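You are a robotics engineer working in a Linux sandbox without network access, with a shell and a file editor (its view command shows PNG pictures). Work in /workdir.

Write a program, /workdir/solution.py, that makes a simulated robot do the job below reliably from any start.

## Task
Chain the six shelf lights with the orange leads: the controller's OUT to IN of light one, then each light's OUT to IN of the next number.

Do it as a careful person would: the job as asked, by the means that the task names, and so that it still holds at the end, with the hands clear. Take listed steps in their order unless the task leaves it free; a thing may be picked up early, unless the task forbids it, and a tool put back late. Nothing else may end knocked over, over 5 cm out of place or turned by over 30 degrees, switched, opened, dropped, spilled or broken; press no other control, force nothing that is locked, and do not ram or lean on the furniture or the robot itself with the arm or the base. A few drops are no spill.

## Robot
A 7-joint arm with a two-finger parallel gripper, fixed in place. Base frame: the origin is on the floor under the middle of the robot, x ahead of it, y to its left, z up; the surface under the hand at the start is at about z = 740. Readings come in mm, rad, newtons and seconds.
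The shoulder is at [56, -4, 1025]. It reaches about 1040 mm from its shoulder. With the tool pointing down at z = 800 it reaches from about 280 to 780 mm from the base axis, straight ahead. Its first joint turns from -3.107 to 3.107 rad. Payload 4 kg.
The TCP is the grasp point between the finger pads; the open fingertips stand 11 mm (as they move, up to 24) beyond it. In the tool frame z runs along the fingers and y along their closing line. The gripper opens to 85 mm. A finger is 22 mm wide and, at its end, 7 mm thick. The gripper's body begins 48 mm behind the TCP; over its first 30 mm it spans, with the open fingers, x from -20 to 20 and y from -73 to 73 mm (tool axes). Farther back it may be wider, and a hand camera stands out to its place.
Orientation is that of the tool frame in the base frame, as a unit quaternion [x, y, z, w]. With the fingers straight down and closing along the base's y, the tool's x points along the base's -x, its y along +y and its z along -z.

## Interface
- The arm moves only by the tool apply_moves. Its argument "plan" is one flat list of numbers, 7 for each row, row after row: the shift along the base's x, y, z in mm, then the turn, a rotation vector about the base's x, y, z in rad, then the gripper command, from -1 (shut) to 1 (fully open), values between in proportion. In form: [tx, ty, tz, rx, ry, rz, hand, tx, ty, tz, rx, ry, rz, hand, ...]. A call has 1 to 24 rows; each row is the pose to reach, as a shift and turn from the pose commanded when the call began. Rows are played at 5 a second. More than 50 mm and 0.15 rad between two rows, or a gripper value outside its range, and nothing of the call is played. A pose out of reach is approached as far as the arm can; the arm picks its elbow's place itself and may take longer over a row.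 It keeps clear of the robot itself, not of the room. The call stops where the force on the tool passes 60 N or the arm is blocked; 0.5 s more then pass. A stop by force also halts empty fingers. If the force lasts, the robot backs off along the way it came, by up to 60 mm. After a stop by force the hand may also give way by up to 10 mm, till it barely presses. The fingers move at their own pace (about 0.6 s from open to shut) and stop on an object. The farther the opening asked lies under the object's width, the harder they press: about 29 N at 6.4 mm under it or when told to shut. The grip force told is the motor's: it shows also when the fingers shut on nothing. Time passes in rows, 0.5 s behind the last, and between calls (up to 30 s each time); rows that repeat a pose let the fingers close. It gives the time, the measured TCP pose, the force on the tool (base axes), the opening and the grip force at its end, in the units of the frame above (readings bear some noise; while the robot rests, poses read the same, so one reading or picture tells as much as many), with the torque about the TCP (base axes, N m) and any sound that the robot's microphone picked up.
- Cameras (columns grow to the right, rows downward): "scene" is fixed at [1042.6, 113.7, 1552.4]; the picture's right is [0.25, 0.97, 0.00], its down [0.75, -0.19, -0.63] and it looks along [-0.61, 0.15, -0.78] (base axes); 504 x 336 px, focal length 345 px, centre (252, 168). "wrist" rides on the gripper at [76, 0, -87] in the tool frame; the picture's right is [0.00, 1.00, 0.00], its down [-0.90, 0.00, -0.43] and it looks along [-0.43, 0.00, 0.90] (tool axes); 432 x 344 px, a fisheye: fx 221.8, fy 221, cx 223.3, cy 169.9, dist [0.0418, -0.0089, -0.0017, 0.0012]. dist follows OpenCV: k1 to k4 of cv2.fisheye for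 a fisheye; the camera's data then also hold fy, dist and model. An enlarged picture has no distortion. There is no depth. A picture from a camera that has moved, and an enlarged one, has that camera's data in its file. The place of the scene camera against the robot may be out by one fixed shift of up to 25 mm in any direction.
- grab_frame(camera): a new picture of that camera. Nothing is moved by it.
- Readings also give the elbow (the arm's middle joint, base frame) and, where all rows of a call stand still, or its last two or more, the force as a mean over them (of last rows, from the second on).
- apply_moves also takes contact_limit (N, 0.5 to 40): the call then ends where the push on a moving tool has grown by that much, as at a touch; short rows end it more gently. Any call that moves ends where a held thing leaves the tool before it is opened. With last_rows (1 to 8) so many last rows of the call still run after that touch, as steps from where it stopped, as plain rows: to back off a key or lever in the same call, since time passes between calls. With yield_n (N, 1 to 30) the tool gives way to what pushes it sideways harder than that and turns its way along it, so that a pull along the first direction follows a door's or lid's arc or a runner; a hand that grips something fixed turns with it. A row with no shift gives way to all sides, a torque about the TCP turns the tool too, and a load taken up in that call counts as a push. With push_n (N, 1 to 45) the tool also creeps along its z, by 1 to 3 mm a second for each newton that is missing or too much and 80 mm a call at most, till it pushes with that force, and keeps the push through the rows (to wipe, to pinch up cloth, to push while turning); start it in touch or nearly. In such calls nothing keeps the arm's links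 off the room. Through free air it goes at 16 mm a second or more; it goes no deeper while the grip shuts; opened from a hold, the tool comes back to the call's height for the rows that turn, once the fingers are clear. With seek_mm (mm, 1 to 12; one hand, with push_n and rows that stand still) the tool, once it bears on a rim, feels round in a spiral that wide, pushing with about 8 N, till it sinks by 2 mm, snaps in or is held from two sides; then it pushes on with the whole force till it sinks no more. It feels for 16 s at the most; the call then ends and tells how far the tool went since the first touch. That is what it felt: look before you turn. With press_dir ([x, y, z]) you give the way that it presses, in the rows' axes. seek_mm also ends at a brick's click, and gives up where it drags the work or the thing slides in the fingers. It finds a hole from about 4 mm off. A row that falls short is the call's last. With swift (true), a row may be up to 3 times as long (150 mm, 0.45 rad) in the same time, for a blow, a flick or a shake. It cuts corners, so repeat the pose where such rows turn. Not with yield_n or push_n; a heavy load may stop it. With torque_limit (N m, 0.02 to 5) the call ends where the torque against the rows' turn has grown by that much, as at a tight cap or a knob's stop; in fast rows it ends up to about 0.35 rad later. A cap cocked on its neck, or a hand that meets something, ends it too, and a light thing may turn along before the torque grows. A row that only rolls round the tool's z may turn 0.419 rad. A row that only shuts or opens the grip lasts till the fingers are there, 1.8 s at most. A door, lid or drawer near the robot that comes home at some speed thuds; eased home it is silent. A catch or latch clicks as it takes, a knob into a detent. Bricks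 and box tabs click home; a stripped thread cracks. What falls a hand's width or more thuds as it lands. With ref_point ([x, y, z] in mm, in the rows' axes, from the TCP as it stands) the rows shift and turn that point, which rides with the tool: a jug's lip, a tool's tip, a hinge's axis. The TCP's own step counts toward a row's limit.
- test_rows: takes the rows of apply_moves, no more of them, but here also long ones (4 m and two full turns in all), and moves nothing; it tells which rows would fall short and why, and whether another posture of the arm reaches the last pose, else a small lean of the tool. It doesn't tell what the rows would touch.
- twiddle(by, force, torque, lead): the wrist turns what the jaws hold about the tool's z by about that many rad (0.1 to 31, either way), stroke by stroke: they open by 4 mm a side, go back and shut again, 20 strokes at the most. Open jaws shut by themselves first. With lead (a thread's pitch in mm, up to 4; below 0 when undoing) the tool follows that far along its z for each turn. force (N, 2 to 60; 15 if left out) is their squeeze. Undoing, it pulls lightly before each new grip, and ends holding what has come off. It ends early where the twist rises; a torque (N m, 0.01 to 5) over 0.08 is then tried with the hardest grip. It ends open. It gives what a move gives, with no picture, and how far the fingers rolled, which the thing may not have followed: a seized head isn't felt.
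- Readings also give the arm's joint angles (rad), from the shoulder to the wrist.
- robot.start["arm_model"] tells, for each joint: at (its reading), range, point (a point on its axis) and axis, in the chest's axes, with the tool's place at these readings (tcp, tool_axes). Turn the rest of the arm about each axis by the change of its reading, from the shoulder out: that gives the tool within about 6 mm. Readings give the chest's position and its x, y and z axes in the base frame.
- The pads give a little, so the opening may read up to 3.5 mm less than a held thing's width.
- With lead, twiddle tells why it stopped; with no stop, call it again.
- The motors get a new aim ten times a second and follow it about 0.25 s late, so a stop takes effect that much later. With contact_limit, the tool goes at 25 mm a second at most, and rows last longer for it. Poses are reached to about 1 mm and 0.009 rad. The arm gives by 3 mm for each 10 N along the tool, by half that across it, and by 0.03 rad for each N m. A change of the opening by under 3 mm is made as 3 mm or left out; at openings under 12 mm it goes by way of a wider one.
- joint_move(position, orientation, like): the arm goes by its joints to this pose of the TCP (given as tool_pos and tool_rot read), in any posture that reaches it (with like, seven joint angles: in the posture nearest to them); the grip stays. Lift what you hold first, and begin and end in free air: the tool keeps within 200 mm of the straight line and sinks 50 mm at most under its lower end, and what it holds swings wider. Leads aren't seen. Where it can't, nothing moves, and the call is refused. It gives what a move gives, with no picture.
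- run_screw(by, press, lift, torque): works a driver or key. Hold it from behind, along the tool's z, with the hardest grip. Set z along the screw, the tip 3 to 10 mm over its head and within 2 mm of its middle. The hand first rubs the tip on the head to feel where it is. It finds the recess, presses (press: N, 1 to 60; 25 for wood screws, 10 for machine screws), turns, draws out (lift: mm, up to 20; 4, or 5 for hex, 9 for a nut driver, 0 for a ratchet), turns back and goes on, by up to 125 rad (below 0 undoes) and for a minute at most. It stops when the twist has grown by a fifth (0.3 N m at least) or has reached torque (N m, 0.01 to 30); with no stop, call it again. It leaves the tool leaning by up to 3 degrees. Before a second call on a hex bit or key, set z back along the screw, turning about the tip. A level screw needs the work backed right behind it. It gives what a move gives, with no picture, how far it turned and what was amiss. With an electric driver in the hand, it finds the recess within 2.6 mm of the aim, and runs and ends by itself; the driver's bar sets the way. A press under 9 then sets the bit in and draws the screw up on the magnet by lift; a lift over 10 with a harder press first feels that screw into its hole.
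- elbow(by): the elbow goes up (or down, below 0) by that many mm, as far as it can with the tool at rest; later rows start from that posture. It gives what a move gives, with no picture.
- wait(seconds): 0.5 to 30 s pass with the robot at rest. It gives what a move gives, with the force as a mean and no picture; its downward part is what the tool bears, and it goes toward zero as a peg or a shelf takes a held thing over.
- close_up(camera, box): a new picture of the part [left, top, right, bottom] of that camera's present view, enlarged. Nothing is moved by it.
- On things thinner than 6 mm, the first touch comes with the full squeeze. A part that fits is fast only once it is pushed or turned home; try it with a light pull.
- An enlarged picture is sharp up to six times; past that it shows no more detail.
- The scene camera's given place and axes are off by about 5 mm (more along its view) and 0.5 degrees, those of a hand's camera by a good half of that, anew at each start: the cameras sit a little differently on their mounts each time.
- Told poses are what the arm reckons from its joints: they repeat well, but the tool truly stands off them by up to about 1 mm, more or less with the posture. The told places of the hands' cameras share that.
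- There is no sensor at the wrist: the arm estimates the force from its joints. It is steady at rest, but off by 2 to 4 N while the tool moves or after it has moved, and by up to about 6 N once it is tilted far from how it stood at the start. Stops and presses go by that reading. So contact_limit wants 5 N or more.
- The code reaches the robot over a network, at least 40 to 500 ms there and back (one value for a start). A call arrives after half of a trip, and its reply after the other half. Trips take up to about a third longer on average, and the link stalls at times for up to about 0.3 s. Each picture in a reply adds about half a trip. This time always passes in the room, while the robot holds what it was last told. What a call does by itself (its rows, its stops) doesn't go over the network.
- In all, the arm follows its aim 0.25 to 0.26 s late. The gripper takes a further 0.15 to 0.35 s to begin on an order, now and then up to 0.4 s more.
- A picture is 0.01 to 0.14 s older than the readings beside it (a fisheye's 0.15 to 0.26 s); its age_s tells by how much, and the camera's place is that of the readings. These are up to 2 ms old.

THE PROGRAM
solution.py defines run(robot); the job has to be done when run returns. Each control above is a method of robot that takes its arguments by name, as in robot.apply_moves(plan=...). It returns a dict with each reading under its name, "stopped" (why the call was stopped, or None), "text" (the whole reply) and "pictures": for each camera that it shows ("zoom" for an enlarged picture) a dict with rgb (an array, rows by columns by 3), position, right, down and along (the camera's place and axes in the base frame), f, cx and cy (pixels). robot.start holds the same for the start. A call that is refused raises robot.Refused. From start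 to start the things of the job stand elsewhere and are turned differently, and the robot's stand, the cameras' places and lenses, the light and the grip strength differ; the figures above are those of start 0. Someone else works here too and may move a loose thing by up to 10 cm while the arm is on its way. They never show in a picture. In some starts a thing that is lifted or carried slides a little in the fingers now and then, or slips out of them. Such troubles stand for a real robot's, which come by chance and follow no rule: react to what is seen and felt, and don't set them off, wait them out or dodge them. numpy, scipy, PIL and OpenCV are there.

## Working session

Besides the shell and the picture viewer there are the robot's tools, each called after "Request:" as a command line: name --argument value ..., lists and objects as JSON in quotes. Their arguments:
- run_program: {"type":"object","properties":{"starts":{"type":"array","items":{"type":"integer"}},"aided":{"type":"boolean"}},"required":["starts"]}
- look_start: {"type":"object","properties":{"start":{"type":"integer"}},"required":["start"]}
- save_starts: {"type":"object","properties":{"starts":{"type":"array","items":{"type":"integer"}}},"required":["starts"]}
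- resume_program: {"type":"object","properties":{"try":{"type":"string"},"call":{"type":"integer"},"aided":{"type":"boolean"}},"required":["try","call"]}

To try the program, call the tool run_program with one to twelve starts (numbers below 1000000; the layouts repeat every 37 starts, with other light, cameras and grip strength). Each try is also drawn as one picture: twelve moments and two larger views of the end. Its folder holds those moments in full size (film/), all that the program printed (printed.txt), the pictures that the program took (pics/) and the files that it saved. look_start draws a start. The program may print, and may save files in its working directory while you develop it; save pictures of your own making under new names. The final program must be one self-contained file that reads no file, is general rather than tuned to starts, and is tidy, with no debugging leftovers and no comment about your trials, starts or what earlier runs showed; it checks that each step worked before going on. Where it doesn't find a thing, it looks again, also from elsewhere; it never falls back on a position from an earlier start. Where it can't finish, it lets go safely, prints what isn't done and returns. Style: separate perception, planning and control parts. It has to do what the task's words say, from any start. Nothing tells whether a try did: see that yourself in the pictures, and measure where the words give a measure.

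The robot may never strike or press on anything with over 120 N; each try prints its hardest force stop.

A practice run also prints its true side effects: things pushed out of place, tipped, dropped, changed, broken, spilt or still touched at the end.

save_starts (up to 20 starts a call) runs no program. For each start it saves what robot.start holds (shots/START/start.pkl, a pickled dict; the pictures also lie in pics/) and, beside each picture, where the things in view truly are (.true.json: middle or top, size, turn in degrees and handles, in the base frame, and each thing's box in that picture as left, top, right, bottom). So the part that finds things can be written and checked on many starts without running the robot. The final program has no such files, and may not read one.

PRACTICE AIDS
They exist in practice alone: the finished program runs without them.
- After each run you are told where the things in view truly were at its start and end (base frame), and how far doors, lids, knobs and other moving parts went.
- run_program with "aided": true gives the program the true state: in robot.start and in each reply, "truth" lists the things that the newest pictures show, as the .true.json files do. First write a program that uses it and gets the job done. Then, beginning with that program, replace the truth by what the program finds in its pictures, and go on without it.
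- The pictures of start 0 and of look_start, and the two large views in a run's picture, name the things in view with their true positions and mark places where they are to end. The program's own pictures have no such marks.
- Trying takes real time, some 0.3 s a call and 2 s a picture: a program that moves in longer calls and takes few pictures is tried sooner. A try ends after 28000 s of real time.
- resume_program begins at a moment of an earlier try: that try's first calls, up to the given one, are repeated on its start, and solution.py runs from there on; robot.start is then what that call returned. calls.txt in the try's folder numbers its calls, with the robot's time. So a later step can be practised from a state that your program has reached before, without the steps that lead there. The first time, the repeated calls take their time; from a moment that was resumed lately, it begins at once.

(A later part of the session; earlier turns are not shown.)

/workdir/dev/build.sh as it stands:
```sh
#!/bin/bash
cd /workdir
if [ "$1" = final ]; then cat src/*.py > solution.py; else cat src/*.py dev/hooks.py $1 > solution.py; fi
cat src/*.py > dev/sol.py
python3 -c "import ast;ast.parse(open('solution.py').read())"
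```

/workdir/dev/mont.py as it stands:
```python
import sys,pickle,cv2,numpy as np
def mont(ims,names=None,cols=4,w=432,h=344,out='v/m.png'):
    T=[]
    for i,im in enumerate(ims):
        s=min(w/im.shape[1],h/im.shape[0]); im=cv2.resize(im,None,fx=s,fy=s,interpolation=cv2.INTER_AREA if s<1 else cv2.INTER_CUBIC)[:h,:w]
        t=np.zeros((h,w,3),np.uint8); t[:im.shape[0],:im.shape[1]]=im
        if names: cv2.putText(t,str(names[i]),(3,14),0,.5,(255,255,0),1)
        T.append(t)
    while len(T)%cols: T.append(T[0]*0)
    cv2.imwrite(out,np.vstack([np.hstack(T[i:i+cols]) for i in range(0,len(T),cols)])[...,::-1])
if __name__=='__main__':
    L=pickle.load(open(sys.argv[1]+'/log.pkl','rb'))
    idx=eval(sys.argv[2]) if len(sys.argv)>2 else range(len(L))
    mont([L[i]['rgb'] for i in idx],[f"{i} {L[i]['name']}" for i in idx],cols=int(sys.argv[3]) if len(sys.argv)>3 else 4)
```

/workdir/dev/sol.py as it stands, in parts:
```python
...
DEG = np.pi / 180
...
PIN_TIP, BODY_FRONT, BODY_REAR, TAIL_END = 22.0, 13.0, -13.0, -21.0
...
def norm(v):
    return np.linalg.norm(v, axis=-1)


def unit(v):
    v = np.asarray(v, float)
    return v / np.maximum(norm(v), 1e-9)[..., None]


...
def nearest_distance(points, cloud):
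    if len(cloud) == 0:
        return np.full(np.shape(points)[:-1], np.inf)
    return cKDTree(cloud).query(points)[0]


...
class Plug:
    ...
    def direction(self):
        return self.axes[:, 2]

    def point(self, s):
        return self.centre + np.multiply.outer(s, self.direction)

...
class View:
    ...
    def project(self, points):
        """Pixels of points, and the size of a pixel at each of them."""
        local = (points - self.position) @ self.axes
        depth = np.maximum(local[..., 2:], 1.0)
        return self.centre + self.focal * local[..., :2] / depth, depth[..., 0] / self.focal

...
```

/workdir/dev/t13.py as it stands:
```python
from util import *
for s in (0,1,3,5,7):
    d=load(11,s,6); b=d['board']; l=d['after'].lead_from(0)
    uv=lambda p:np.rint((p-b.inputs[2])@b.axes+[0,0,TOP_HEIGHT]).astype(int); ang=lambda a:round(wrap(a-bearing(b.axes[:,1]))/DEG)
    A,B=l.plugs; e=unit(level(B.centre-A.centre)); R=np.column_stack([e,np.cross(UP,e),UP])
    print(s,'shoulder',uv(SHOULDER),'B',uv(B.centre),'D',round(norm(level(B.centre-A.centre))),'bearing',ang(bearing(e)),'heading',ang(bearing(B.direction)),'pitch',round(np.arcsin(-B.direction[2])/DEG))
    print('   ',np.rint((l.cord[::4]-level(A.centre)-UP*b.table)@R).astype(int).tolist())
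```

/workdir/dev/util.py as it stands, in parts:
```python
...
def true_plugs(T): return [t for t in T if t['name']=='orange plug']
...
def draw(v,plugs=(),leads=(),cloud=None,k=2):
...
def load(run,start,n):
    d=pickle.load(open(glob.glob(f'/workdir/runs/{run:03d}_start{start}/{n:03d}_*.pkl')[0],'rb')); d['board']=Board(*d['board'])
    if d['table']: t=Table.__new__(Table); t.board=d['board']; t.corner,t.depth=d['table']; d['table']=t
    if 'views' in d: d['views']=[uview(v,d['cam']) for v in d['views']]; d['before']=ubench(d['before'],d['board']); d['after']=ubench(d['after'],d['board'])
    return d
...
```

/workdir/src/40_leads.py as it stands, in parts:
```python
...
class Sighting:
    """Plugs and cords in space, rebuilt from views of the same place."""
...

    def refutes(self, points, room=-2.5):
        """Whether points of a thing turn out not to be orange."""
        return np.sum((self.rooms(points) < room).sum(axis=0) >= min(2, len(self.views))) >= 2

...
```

```bash
cd /workdir && for s in 0 2 7; do echo "== $s"; cut -c1-260 runs/012_start$s/log.txt | tail -7; done; echo == 10;  cut -c1-260 runs/012_start10/log.txt | tail -n +4 | head -50; sed -i 's/for s in (0,1,3,5,7):/for s in (0,2,4,5,7):/; s/d=load(11,s,6)/d=load(12,s,len(glob.glob(f"runs\/012_start{s}\/*.pkl")))/' dev/t13.py; python3 dev/t13.py
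```

```text
== 0
[66] look 3 3 ............ (426,159,6)-(395,-127,6):1 (533,-16,6)-(434,254,6):1 (18,-79,6)-(304,-110,6):1 (-1,-150,6)-(283,-196,6):1 (295,-144,6)-(9,-116,6):1 (-69,151,6)-(-62,-137,6):1 strays []
[66] plan cost 4.46 grip [-69 151   6] pitch 0 c 1.18 slant 35 az 1 roll 0 held [-4.8 -0.  24.1] -> [  8 170] az -101 top 1013 spot ([-121, 59], 106)
[79]  aim 4 [-0.7 -1.1 -0. ] err [-1.  -0.6 -0.2] tilt 90/90
[100]  held 5 [-5.2  0.  25. ] 35 est [-5.2  0.  25. ] 35 true (array([-3.2, -0.3, 25.4]), 5) gap 11.9
[107]    apply_moves {'contact_limit': 24} [463.9, 568.3, 807.1] F [-1.8, -1.0, 1.4] gap 11.9 ['heard: snap', "stopped in row 23: the force on the tool changed by as much as was asked; the commanded pose now lies on the row's line, as far along as the tool got
[126] look 6 4 x........... 0-(-144,63,6):8 (426,159,6)-(395,-127,6):1 (533,-16,6)-(434,254,6):1 (18,-79,6)-(304,-110,6):1 (-1,-150,6)-(283,-196,6):1 (295,-144,6)-(9,-116,6):1 strays []
[126] FAIL no plug can be reached
== 2
[160]    joint_move {} [214.4, 497.2, 976.1] F [-2.8, -0.5, 0.3] gap 43.1 None
[160]    test: would fall short: row 1 (row 1: joint 6 at its end (1 is at the shoulder); short by 15.0 mm and 0.0 rad; another posture of the arm reaches the last pose)
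[160] plan cost 22.51 grip [-163  -58    6] pitch 0 c 2.53 slant 50 az 152 roll 0 held [-1.8 -0.  25.2] -> [  8 170] az 178 top 967 spot None
[161]    test: would fall short: row 1 (row 1: joint 6 at its end (1 is at the shoulder); short by 14.0 mm and 0.0 rad; another posture of the arm reaches the last pose)
[162]    joint_move {} [213.6, 498.1, 976.1] F [-1.8, -0.3, 0.6] gap 43.1 None
[162]    test: would fall short: row 1 (row 1: joint 6 at its end (1 is at the shoulder); short by 14.0 mm and 0.0 rad; another posture of the arm reaches the last pose)
[162] FAIL no plug can be reached
== 7
[72] look 3 3 ............ (325,-199,6)-(38,-169,6):1 (300,-91,6)-(13,-104,6):1 (301,-143,6)-(13,-138,6):2 (-82,119,6)-(-48,-167,6):1 (368,-139,6)-(414,146,6):1 (461,-4,6)-(350,263,6):1 strays []
[72] plan cost 5.99 grip [-82 119   6] pitch 0 c 0.48 slant 35 az 6 roll 0 held [-4.8 -0.  24.1] -> [ 0 90] az -94 top 1014 spot ([-142, -4], 99)
[87]  aim 4 [ 1.  -0.8 -0. ] err [-0.7 -0.5  0.8] tilt 90/90
[108]  held 5 [-5.1  0.  24.2] 35 est [-5.1  0.  24.2] 35 true (array([-3.8, -0.6, 26.1]), 1) gap 12.0
[115]    apply_moves {'contact_limit': 24} [421.0, 598.2, 807.1] F [0.3, 0.8, 4.8] gap 12.0 ['heard: snap', "stopped in row 23: the force on the tool changed by as much as was asked; the commanded pose now lies on the row's line, as far along as the tool got"]
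[134] look 6 4 .x.......... 1-(-181,-25,6):7 (325,-199,6)-(38,-169,6):1 (300,-91,6)-(13,-104,6):1 (301,-143,6)-(13,-138,6):2 (368,-139,6)-(414,146,6):1 (461,-4,6)-(350,263,6):1 strays []
[134] FAIL no plug can be reached
== 10
[75] plan cost 3.04 grip [-75 135   6] pitch 0 c 0.48 slant 35 az -11 roll 0 held [-4.8 -0.  24.1] -> [ 0 90] az -59 top 1014 spot ([-159, 28], 111)
[89]  aim 4 [ 0.3  0.1 -0. ] err [-0.5  0.1  0.7] tilt 90/90
[109]  held 5 [-4.5 -0.  24.4] 35 est [-4.5 -0.  24.4] 35 true (array([-3.9,  0.5, 25.5]), 1) gap 12.0
[115]    apply_moves {'contact_limit': 24} [446.1, 428.7, 806.8] F [-0.3, 0.2, 2.8] gap 12.0 ['heard: snap', "stopped in row 22: the force on the tool changed by as much as was asked; the commanded pose now lies on the row's line, as far along as the tool got"
[132] look 6 4 .x.......... 1-(-206,-15,6):6 (422,-108,6)-(443,178,6):1 (421,118,6)-(488,-158,6):2 (287,-114,6)-(0,-105,6):1 (389,-188,6)-(107,-132,6):1 (7,-145,6)-(294,-146,6):1 strays []
[132] plan cost 2.14 grip [-206  -15    6] pitch 0 c 0.55 slant 30 az 111 roll 0 held [-5.7  0.  23.2] -> [  8 170] az -84 top 965 spot None
[142]  aim 7 [ 0.6  0.  -0. ] err [ 1.8  0.  -0.3] tilt 90/85
[163]  held 8 [-4.9 -0.  23.4] 30 est [-4.9 -0.  23.4] 30 true (array([-7.5, -0. , 21.1]), 1) gap 12.0
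[170]    apply_moves {'contact_limit': 24} [501.0, 477.1, 803.4] F [-0.9, -5.2, 21.4] gap 12.0 ['heard: snap']
[187] look 9 4 xx.......... (442,178,6)-(421,-108,6):2 1-0:9 (419,117,7)-(487,-164,10):20 (287,-114,6)-(0,-105,6):1 (389,-188,6)-(107,-132,6):1 (7,-145,6)-(294,-146,6):1 strays []
[187] plan cost 4.0 grip [   0 -105    6] pitch 0 c 0.48 slant 35 az 88 roll 0 held [-4.8  0.  24.1] -> [0 0] az -47 top 1014 spot ([-128, -112], 131)
[209]  aim 10 [ 0.2 -0.1 -0. ] err [ 1.8 -1.5  0.7] tilt 90/90
[230]  held 11 [-5.4 -0.  24. ] 35 est [-5.4 -0.  24. ] 35 true (array([-5.1,  0.6, 27.1]), 0) gap 12.0
[236]    apply_moves {'contact_limit': 24} [388.5, 364.5, 806.8] F [0.4, -0.7, 3.2] gap 12.0 ['heard: snap', "stopped in row 19: the force on the tool changed by as much as was asked; the commanded pose now lies on the row's line, as far along as the tool got"
[252] look 12 4 x..x........ (-142,-179,6)-3:7 (442,178,6)-(421,-108,6):2 (-1,91,47)-0:9 (419,117,7)-(487,-164,10):20 (389,-188,6)-(107,-132,6):1 (7,-145,6)-(294,-146,6):1 strays []
[252] plan cost 13.03 grip [-142 -179    6] pitch 0 c 0.55 slant 30 az 140 roll 0 held [-5.7  0.  23.2] -> [72 90] az 41 top 965 spot None
[264]  aim 13 [ 0.1 -0.4 -0. ] err [2.1 0.4 0.7] tilt 90/90
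[282]  held 14 [-6.1  0.  23.2] 30 est [-6.1  0.  23.2] 30 true (array([-7.4,  0. , 23.2]), 1) gap 12.0
[289]    apply_moves {'contact_limit': 24} [482.7, 402.0, 804.5] F [-0.7, 0.2, 2.7] gap 12.0 ['heard: snap', "stopped in row 23: the force on the tool changed by as much as was asked; the commanded pose now lies on the row's line, as far along as the tool got"
[305] look 15 4 xxxx........ (446,180,6)-(422,-109,6):2 (419,117,6)-(484,-156,11):5 1-0:9 2-3:12 (389,-188,6)-(107,-132,6):1 (7,-145,6)-(294,-146,6):1 strays []
[305] plan cost 5.81 grip [ 294 -146    6] pitch 0 c 0.55 slant 30 az -90 roll 0 held [-5.7 -0.  23.2] -> [72  0] az 28 top 1014 spot ([224, -122], -129)
[326]  aim 16 [-0.3  0.8 -0. ] err [-0.7  0.9  0.7] tilt 90/90
[346]  held 17 [-5.6 -0.  23.8] 30 est [-5.6 -0.  23.8] 30 true (array([-5.9, -0.6, 25.5]), 0) gap 12.0
[353]    apply_moves {'contact_limit': 24} [427.5, 333.6, 807.4] F [-0.2, 1.1, 2.4] gap 12.0 ['heard: snap', "stopped in row 20: the force on the tool changed by as much as was asked; the commanded pose now lies on the row's line, as far along as the tool got"
[368] look 18 4 xxxxx....... 4-(225,-157,6):7 0-1:9 2-3:12 (446,180,6)-(422,-109,6):2 (419,117,6)-(484,-156,11):5 strays []
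[368] plan cost 1.71 grip [ 225 -157    6] pitch 0 c 0.48 slant 35 az -121 roll 0 held [-4.8  0.  24.1] -> [202  90] az -91 top 966 spot None
[379]  aim 19 [-0.3  0.3 -0. ] err [ 0.9  1.1 -0.3] tilt 90/83
[395]  held 20 [-5.5  0.  25.3] 35 est [-5.5  0.  25.3] 35 true (array([-4.1,  0.8, 28. ]), 1) gap 12.0
[402]    apply_moves {'contact_limit': 24} [594.8, 285.5, 809.1] F [0.4, 1.3, 1.1] gap 12.0 ['heard: snap', "stopped in row 21: the force on the tool changed by as much as was asked; the commanded pose now lies on the row's line, as far along as the tool got"]
[418] look 21 4 xxxxxx...... (421,-109,6)-(444,179,6):2 4-5:7 (419,117,6)-(489,-165,8):18 0-1:10 2-3:13 strays [(391, -188, 6)]
[418] plan cost 10.07 grip [ 489 -165    8] pitch 41 c 0.69 slant 35 az -111 roll -11 held [-4.8  0.  24.1] -> [130   0] az 22 top 1014 spot ([258, -147], -139)
[437]  aim 22 [ 3.8  4.8 -0. ] err [ 1.7 -0.8  2.3] tilt 49/90
[444]    apply_moves {} [638.4, -74.4, 778.1] F [0.1, -0.2, 2.5] gap 0.0 ['stopped in row 1: the held thing left the tool']
[444] FAIL the fingers did not close on the plug's body
0 shoulder [  90 -528  285] B [-144   63    6] D 186 bearing 125 heading 171 pitch 0
    [[0, 0, 71], [7, -11, 89], [24, -27, 88], [36, -43, 75], [51, -55, 62], [72, -58, 50], [93, -58, 38], [112, -54, 24], [132, -45, 15], [152, -33, 10], [170, -18, 6]]Traceback (most recent call last):
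  File "/workdir/dev/t13.py", line 5, in <module>
    A,B=l.plugs; e=unit(level(B.centre-A.centre)); R=np.column_stack([e,np.cross(UP,e),UP])
        ^^^^^^^
AttributeError: 'NoneType' object has no attribute 'plugs'
```

View /workdir/runs/012_start10/end.png

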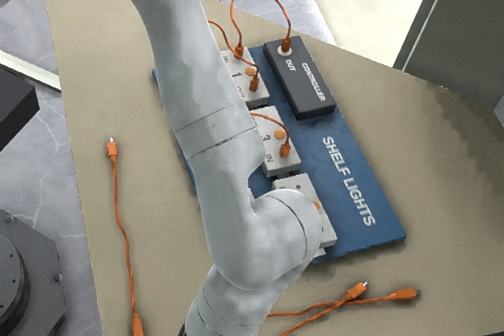

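```bash
cd /workdir && grep -hE "look|plan cost.*spot \(" runs/012_start{2,4,5}/log.txt | cut -c1-150 | grep -v "\.\.\.\.\.\.\.\.\.\.\.\. "; cat > dev/t15.py <<'E'
from util import *
I=[];N=[]
for s,n,ks in ((10,21,(0,1,2,3)),(10,12,(0,1)),(2,6,(0,1,2))):
    d=load(12,s,n); b=d['after']
    for k in ks: I.append(draw(d['views'][k],[p for p in b.standing if p],b.leads,k=1)); N.append(f'{s} {n}')
mont(I,N,cols=3,w=520,h=400)
E
python3 dev/t15.py
```

```text
[76] plan cost 5.33 grip [ -26 -114    6] pitch 0 c 0.48 slant 35 az 87 roll 0 held [-4.8  0.  24.1] -> [ 0 90] az -84 top 1014 spot ([-139, -7], 100)
[139] look 6 4 .x.......... 1-(-163,-58,6):7 (-70,141,6)-(-79,-148,6):2 (288,-93,6)-(1,-78,6):1 (261,-131,6)-(-26,-114,6):1 (378,-156,6)-(91,-134,6):2
[125] plan cost 3.6 grip [-81 157   6] pitch 0 c 0.48 slant 35 az 2 roll 0 held [-4.8  0.  24.1] -> [  8 170] az -89 top 1014 spot ([-112, 50], 110)
[198] look 7 4 x........... 0-(-140,47,6):6 (271,-114,6)-(-18,-112,6):1 (28,-82,6)-(316,-81,6):1 (307,-167,6)-(18,-153,6):2 (417,-143,6)-(417,145,6):1
[94] plan cost 3.61 grip [-92 124   6] pitch 0 c 0.48 slant 35 az -12 roll 0 held [-4.8 -0.  24.1] -> [  8 170] az -97 top 1013 spot ([-110, 48], 111)
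[159] look 7 4 x........... (-137,54,6)-0:6 (523,4,6)-(403,267,6):1 (410,123,6)-(388,-164,6):1 (-3,-162,6)-(286,-158,6):1 (289,-122,6)-(1,-129,6):1 (2
```

View /workdir/v/m.png

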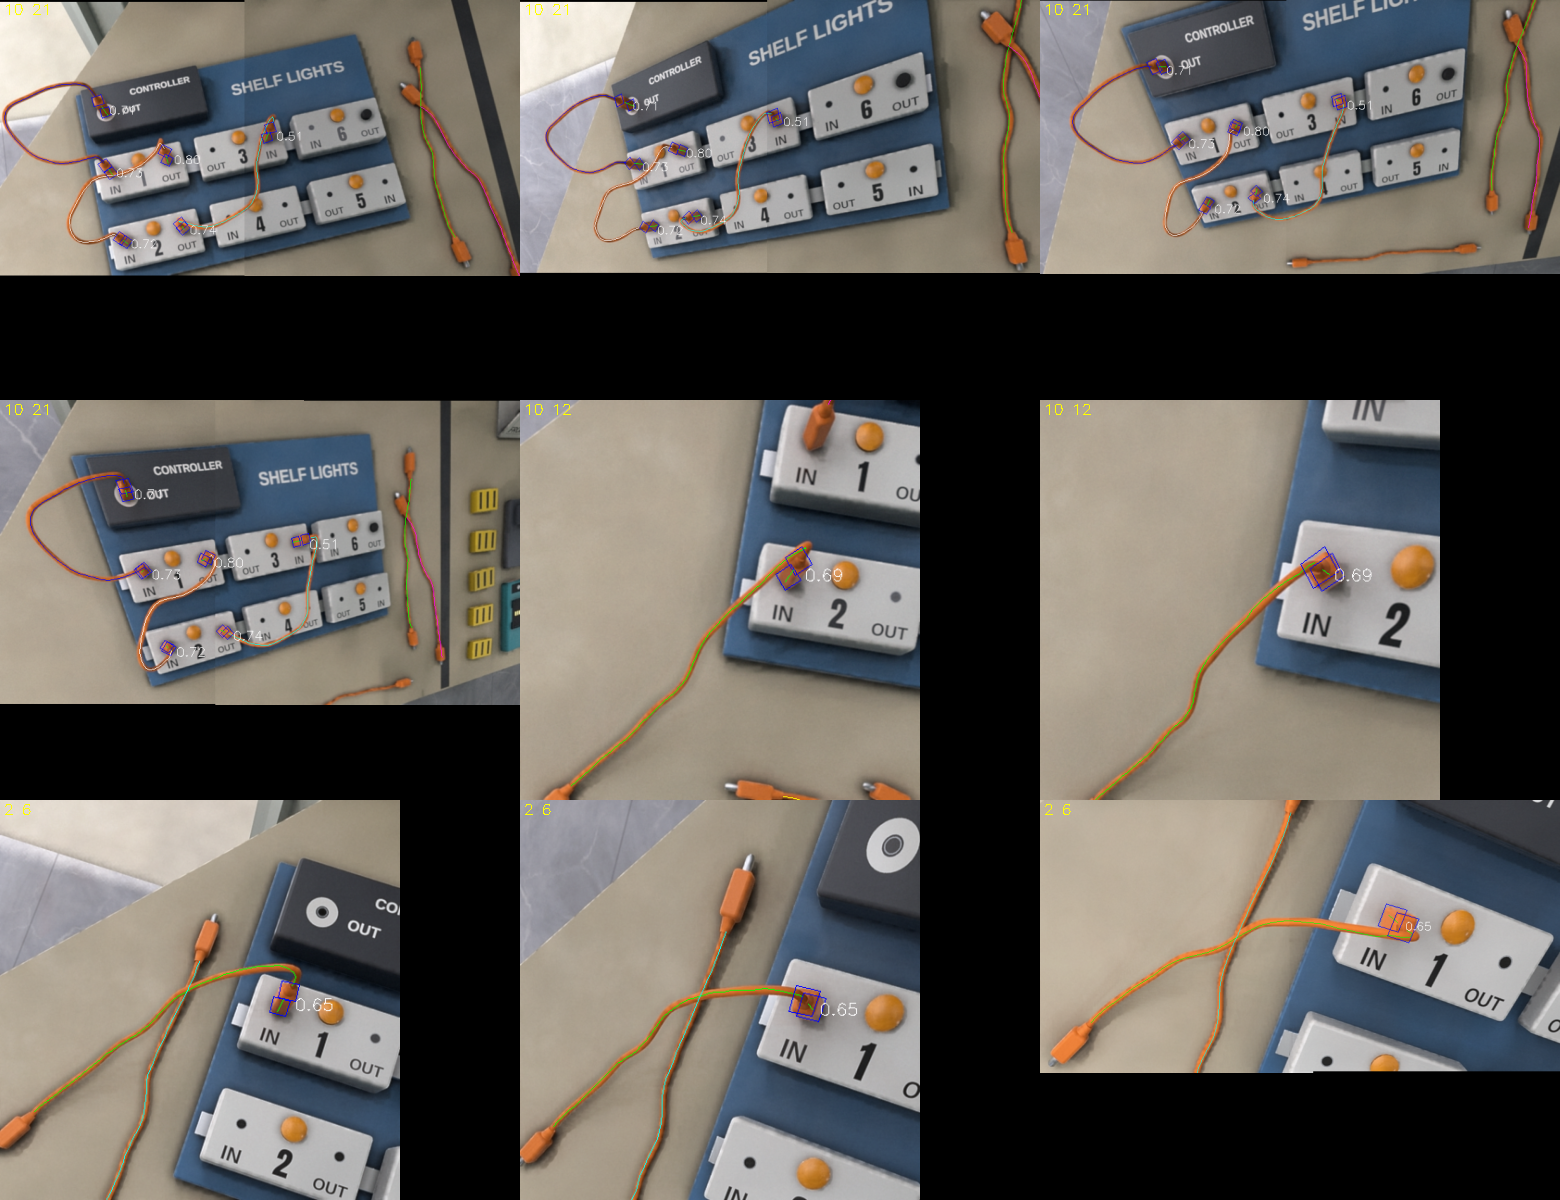

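```bash
cd /workdir
python3 - <<'E'
s=open('src/40_leads.py').read()
s=s.replace('''    def refutes(self''','''    def blur(self, plug):
        """By how much one pixel in the views leaves a plug's place in doubt."""
        knowledge = 1e-4 * np.eye(3)
        for view, rooms in zip(self.views, self.rooms(plug.point(np.linspace(TAIL_END - 6, PIN_TIP, 8)))):
            way = unit(plug.centre - view.position)
            knowledge += np.isfinite(rooms).mean() ** 3 * (np.eye(3) - np.outer(way, way)) / view.project(plug.centre)[1] ** 2
        return np.linalg.eigvalsh(knowledge)[0] ** -0.5

    def refutes(self''')
open('src/40_leads.py','w').write(s)
E
dev/build.sh; cat > dev/t16.py <<'E'
from util import *
R=[]
for f in sorted(glob.glob('runs/012_start*/*_look.pkl')):
    s=int(f.split('start')[1].split('/')[0]); n=int(f.split('/')[-1][:3]); d=load(12,s,n); sg=Sighting(d['views'],d['board'])
    T=true_plugs(sum((v.picture['truth'] for v in d['views']),[])); old=[p.centre for l in d['before'].leads for p in l.plugs]
    for p in [p for l in d['after'].leads for p in l.plugs]+d['after'].strays:
        if nearest_distance(p.centre,old)<1e-6: continue
        t=min(T,key=lambda t:norm(t['centre']-p.centre)); R.append((sg.blur(p),norm(t['centre']-p.centre),abs(np.arccos(abs(p.direction[2]))/DEG-t.get('tilt',0)),p.misfit))
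R=np.array(sorted(R)); np.set_printoptions(precision=2)
for c in np.array_split(R,12): print(c[[0,-1],0],np.median(c[:,1:],0),c[:,1:].max(0))
print(R[-10:])
E
python3 dev/t16.py
```

```text
[0.79 0.94] [1.32 0.   0.2 ] [2.52 3.49 0.71]
[0.94 1.  ] [1.23 0.   0.17] [2.02 7.   0.43]
[1.   1.04] [1.25 0.   0.2 ] [2.01 0.35 0.42]
[1.05 1.14] [1.22 0.   0.27] [2.55 1.18 0.69]
[1.16 1.46] [1.55 0.   0.24] [164.25   0.     0.38]
[1.47 1.68] [1.77 0.   0.33] [143.37   3.91   0.81]
[1.72 1.79] [1.   0.09 0.56] [119.63   4.44   0.74]
[1.8  1.85] [1.89 0.   0.36] [176.97   2.     0.72]
[1.87 1.91] [1.8  0.   0.34] [133.63   5.     0.37]
[1.91 1.94] [1.43 0.   0.35] [ 2.67 15.63  0.73]
[1.97 2.22] [1.91 0.   0.37] [82.77  4.39  0.83]
[2.69 7.11] [6.46 1.   0.44] [87.34 41.92  0.59]
[[ 2.7   2.28  0.    0.26]
 [ 3.21  1.07  0.    0.39]
 [ 5.1  65.82  1.    0.44]
 [ 5.16 63.48  1.    0.47]
 [ 5.17 66.85  1.    0.47]
 [ 5.3   7.77  4.66  0.59]
 [ 5.32  2.13  0.    0.2 ]
 [ 6.19  0.82  0.    0.25]
 [ 7.03  6.46 41.14  0.51]
 [ 7.11  6.26 41.92  0.53]]
```

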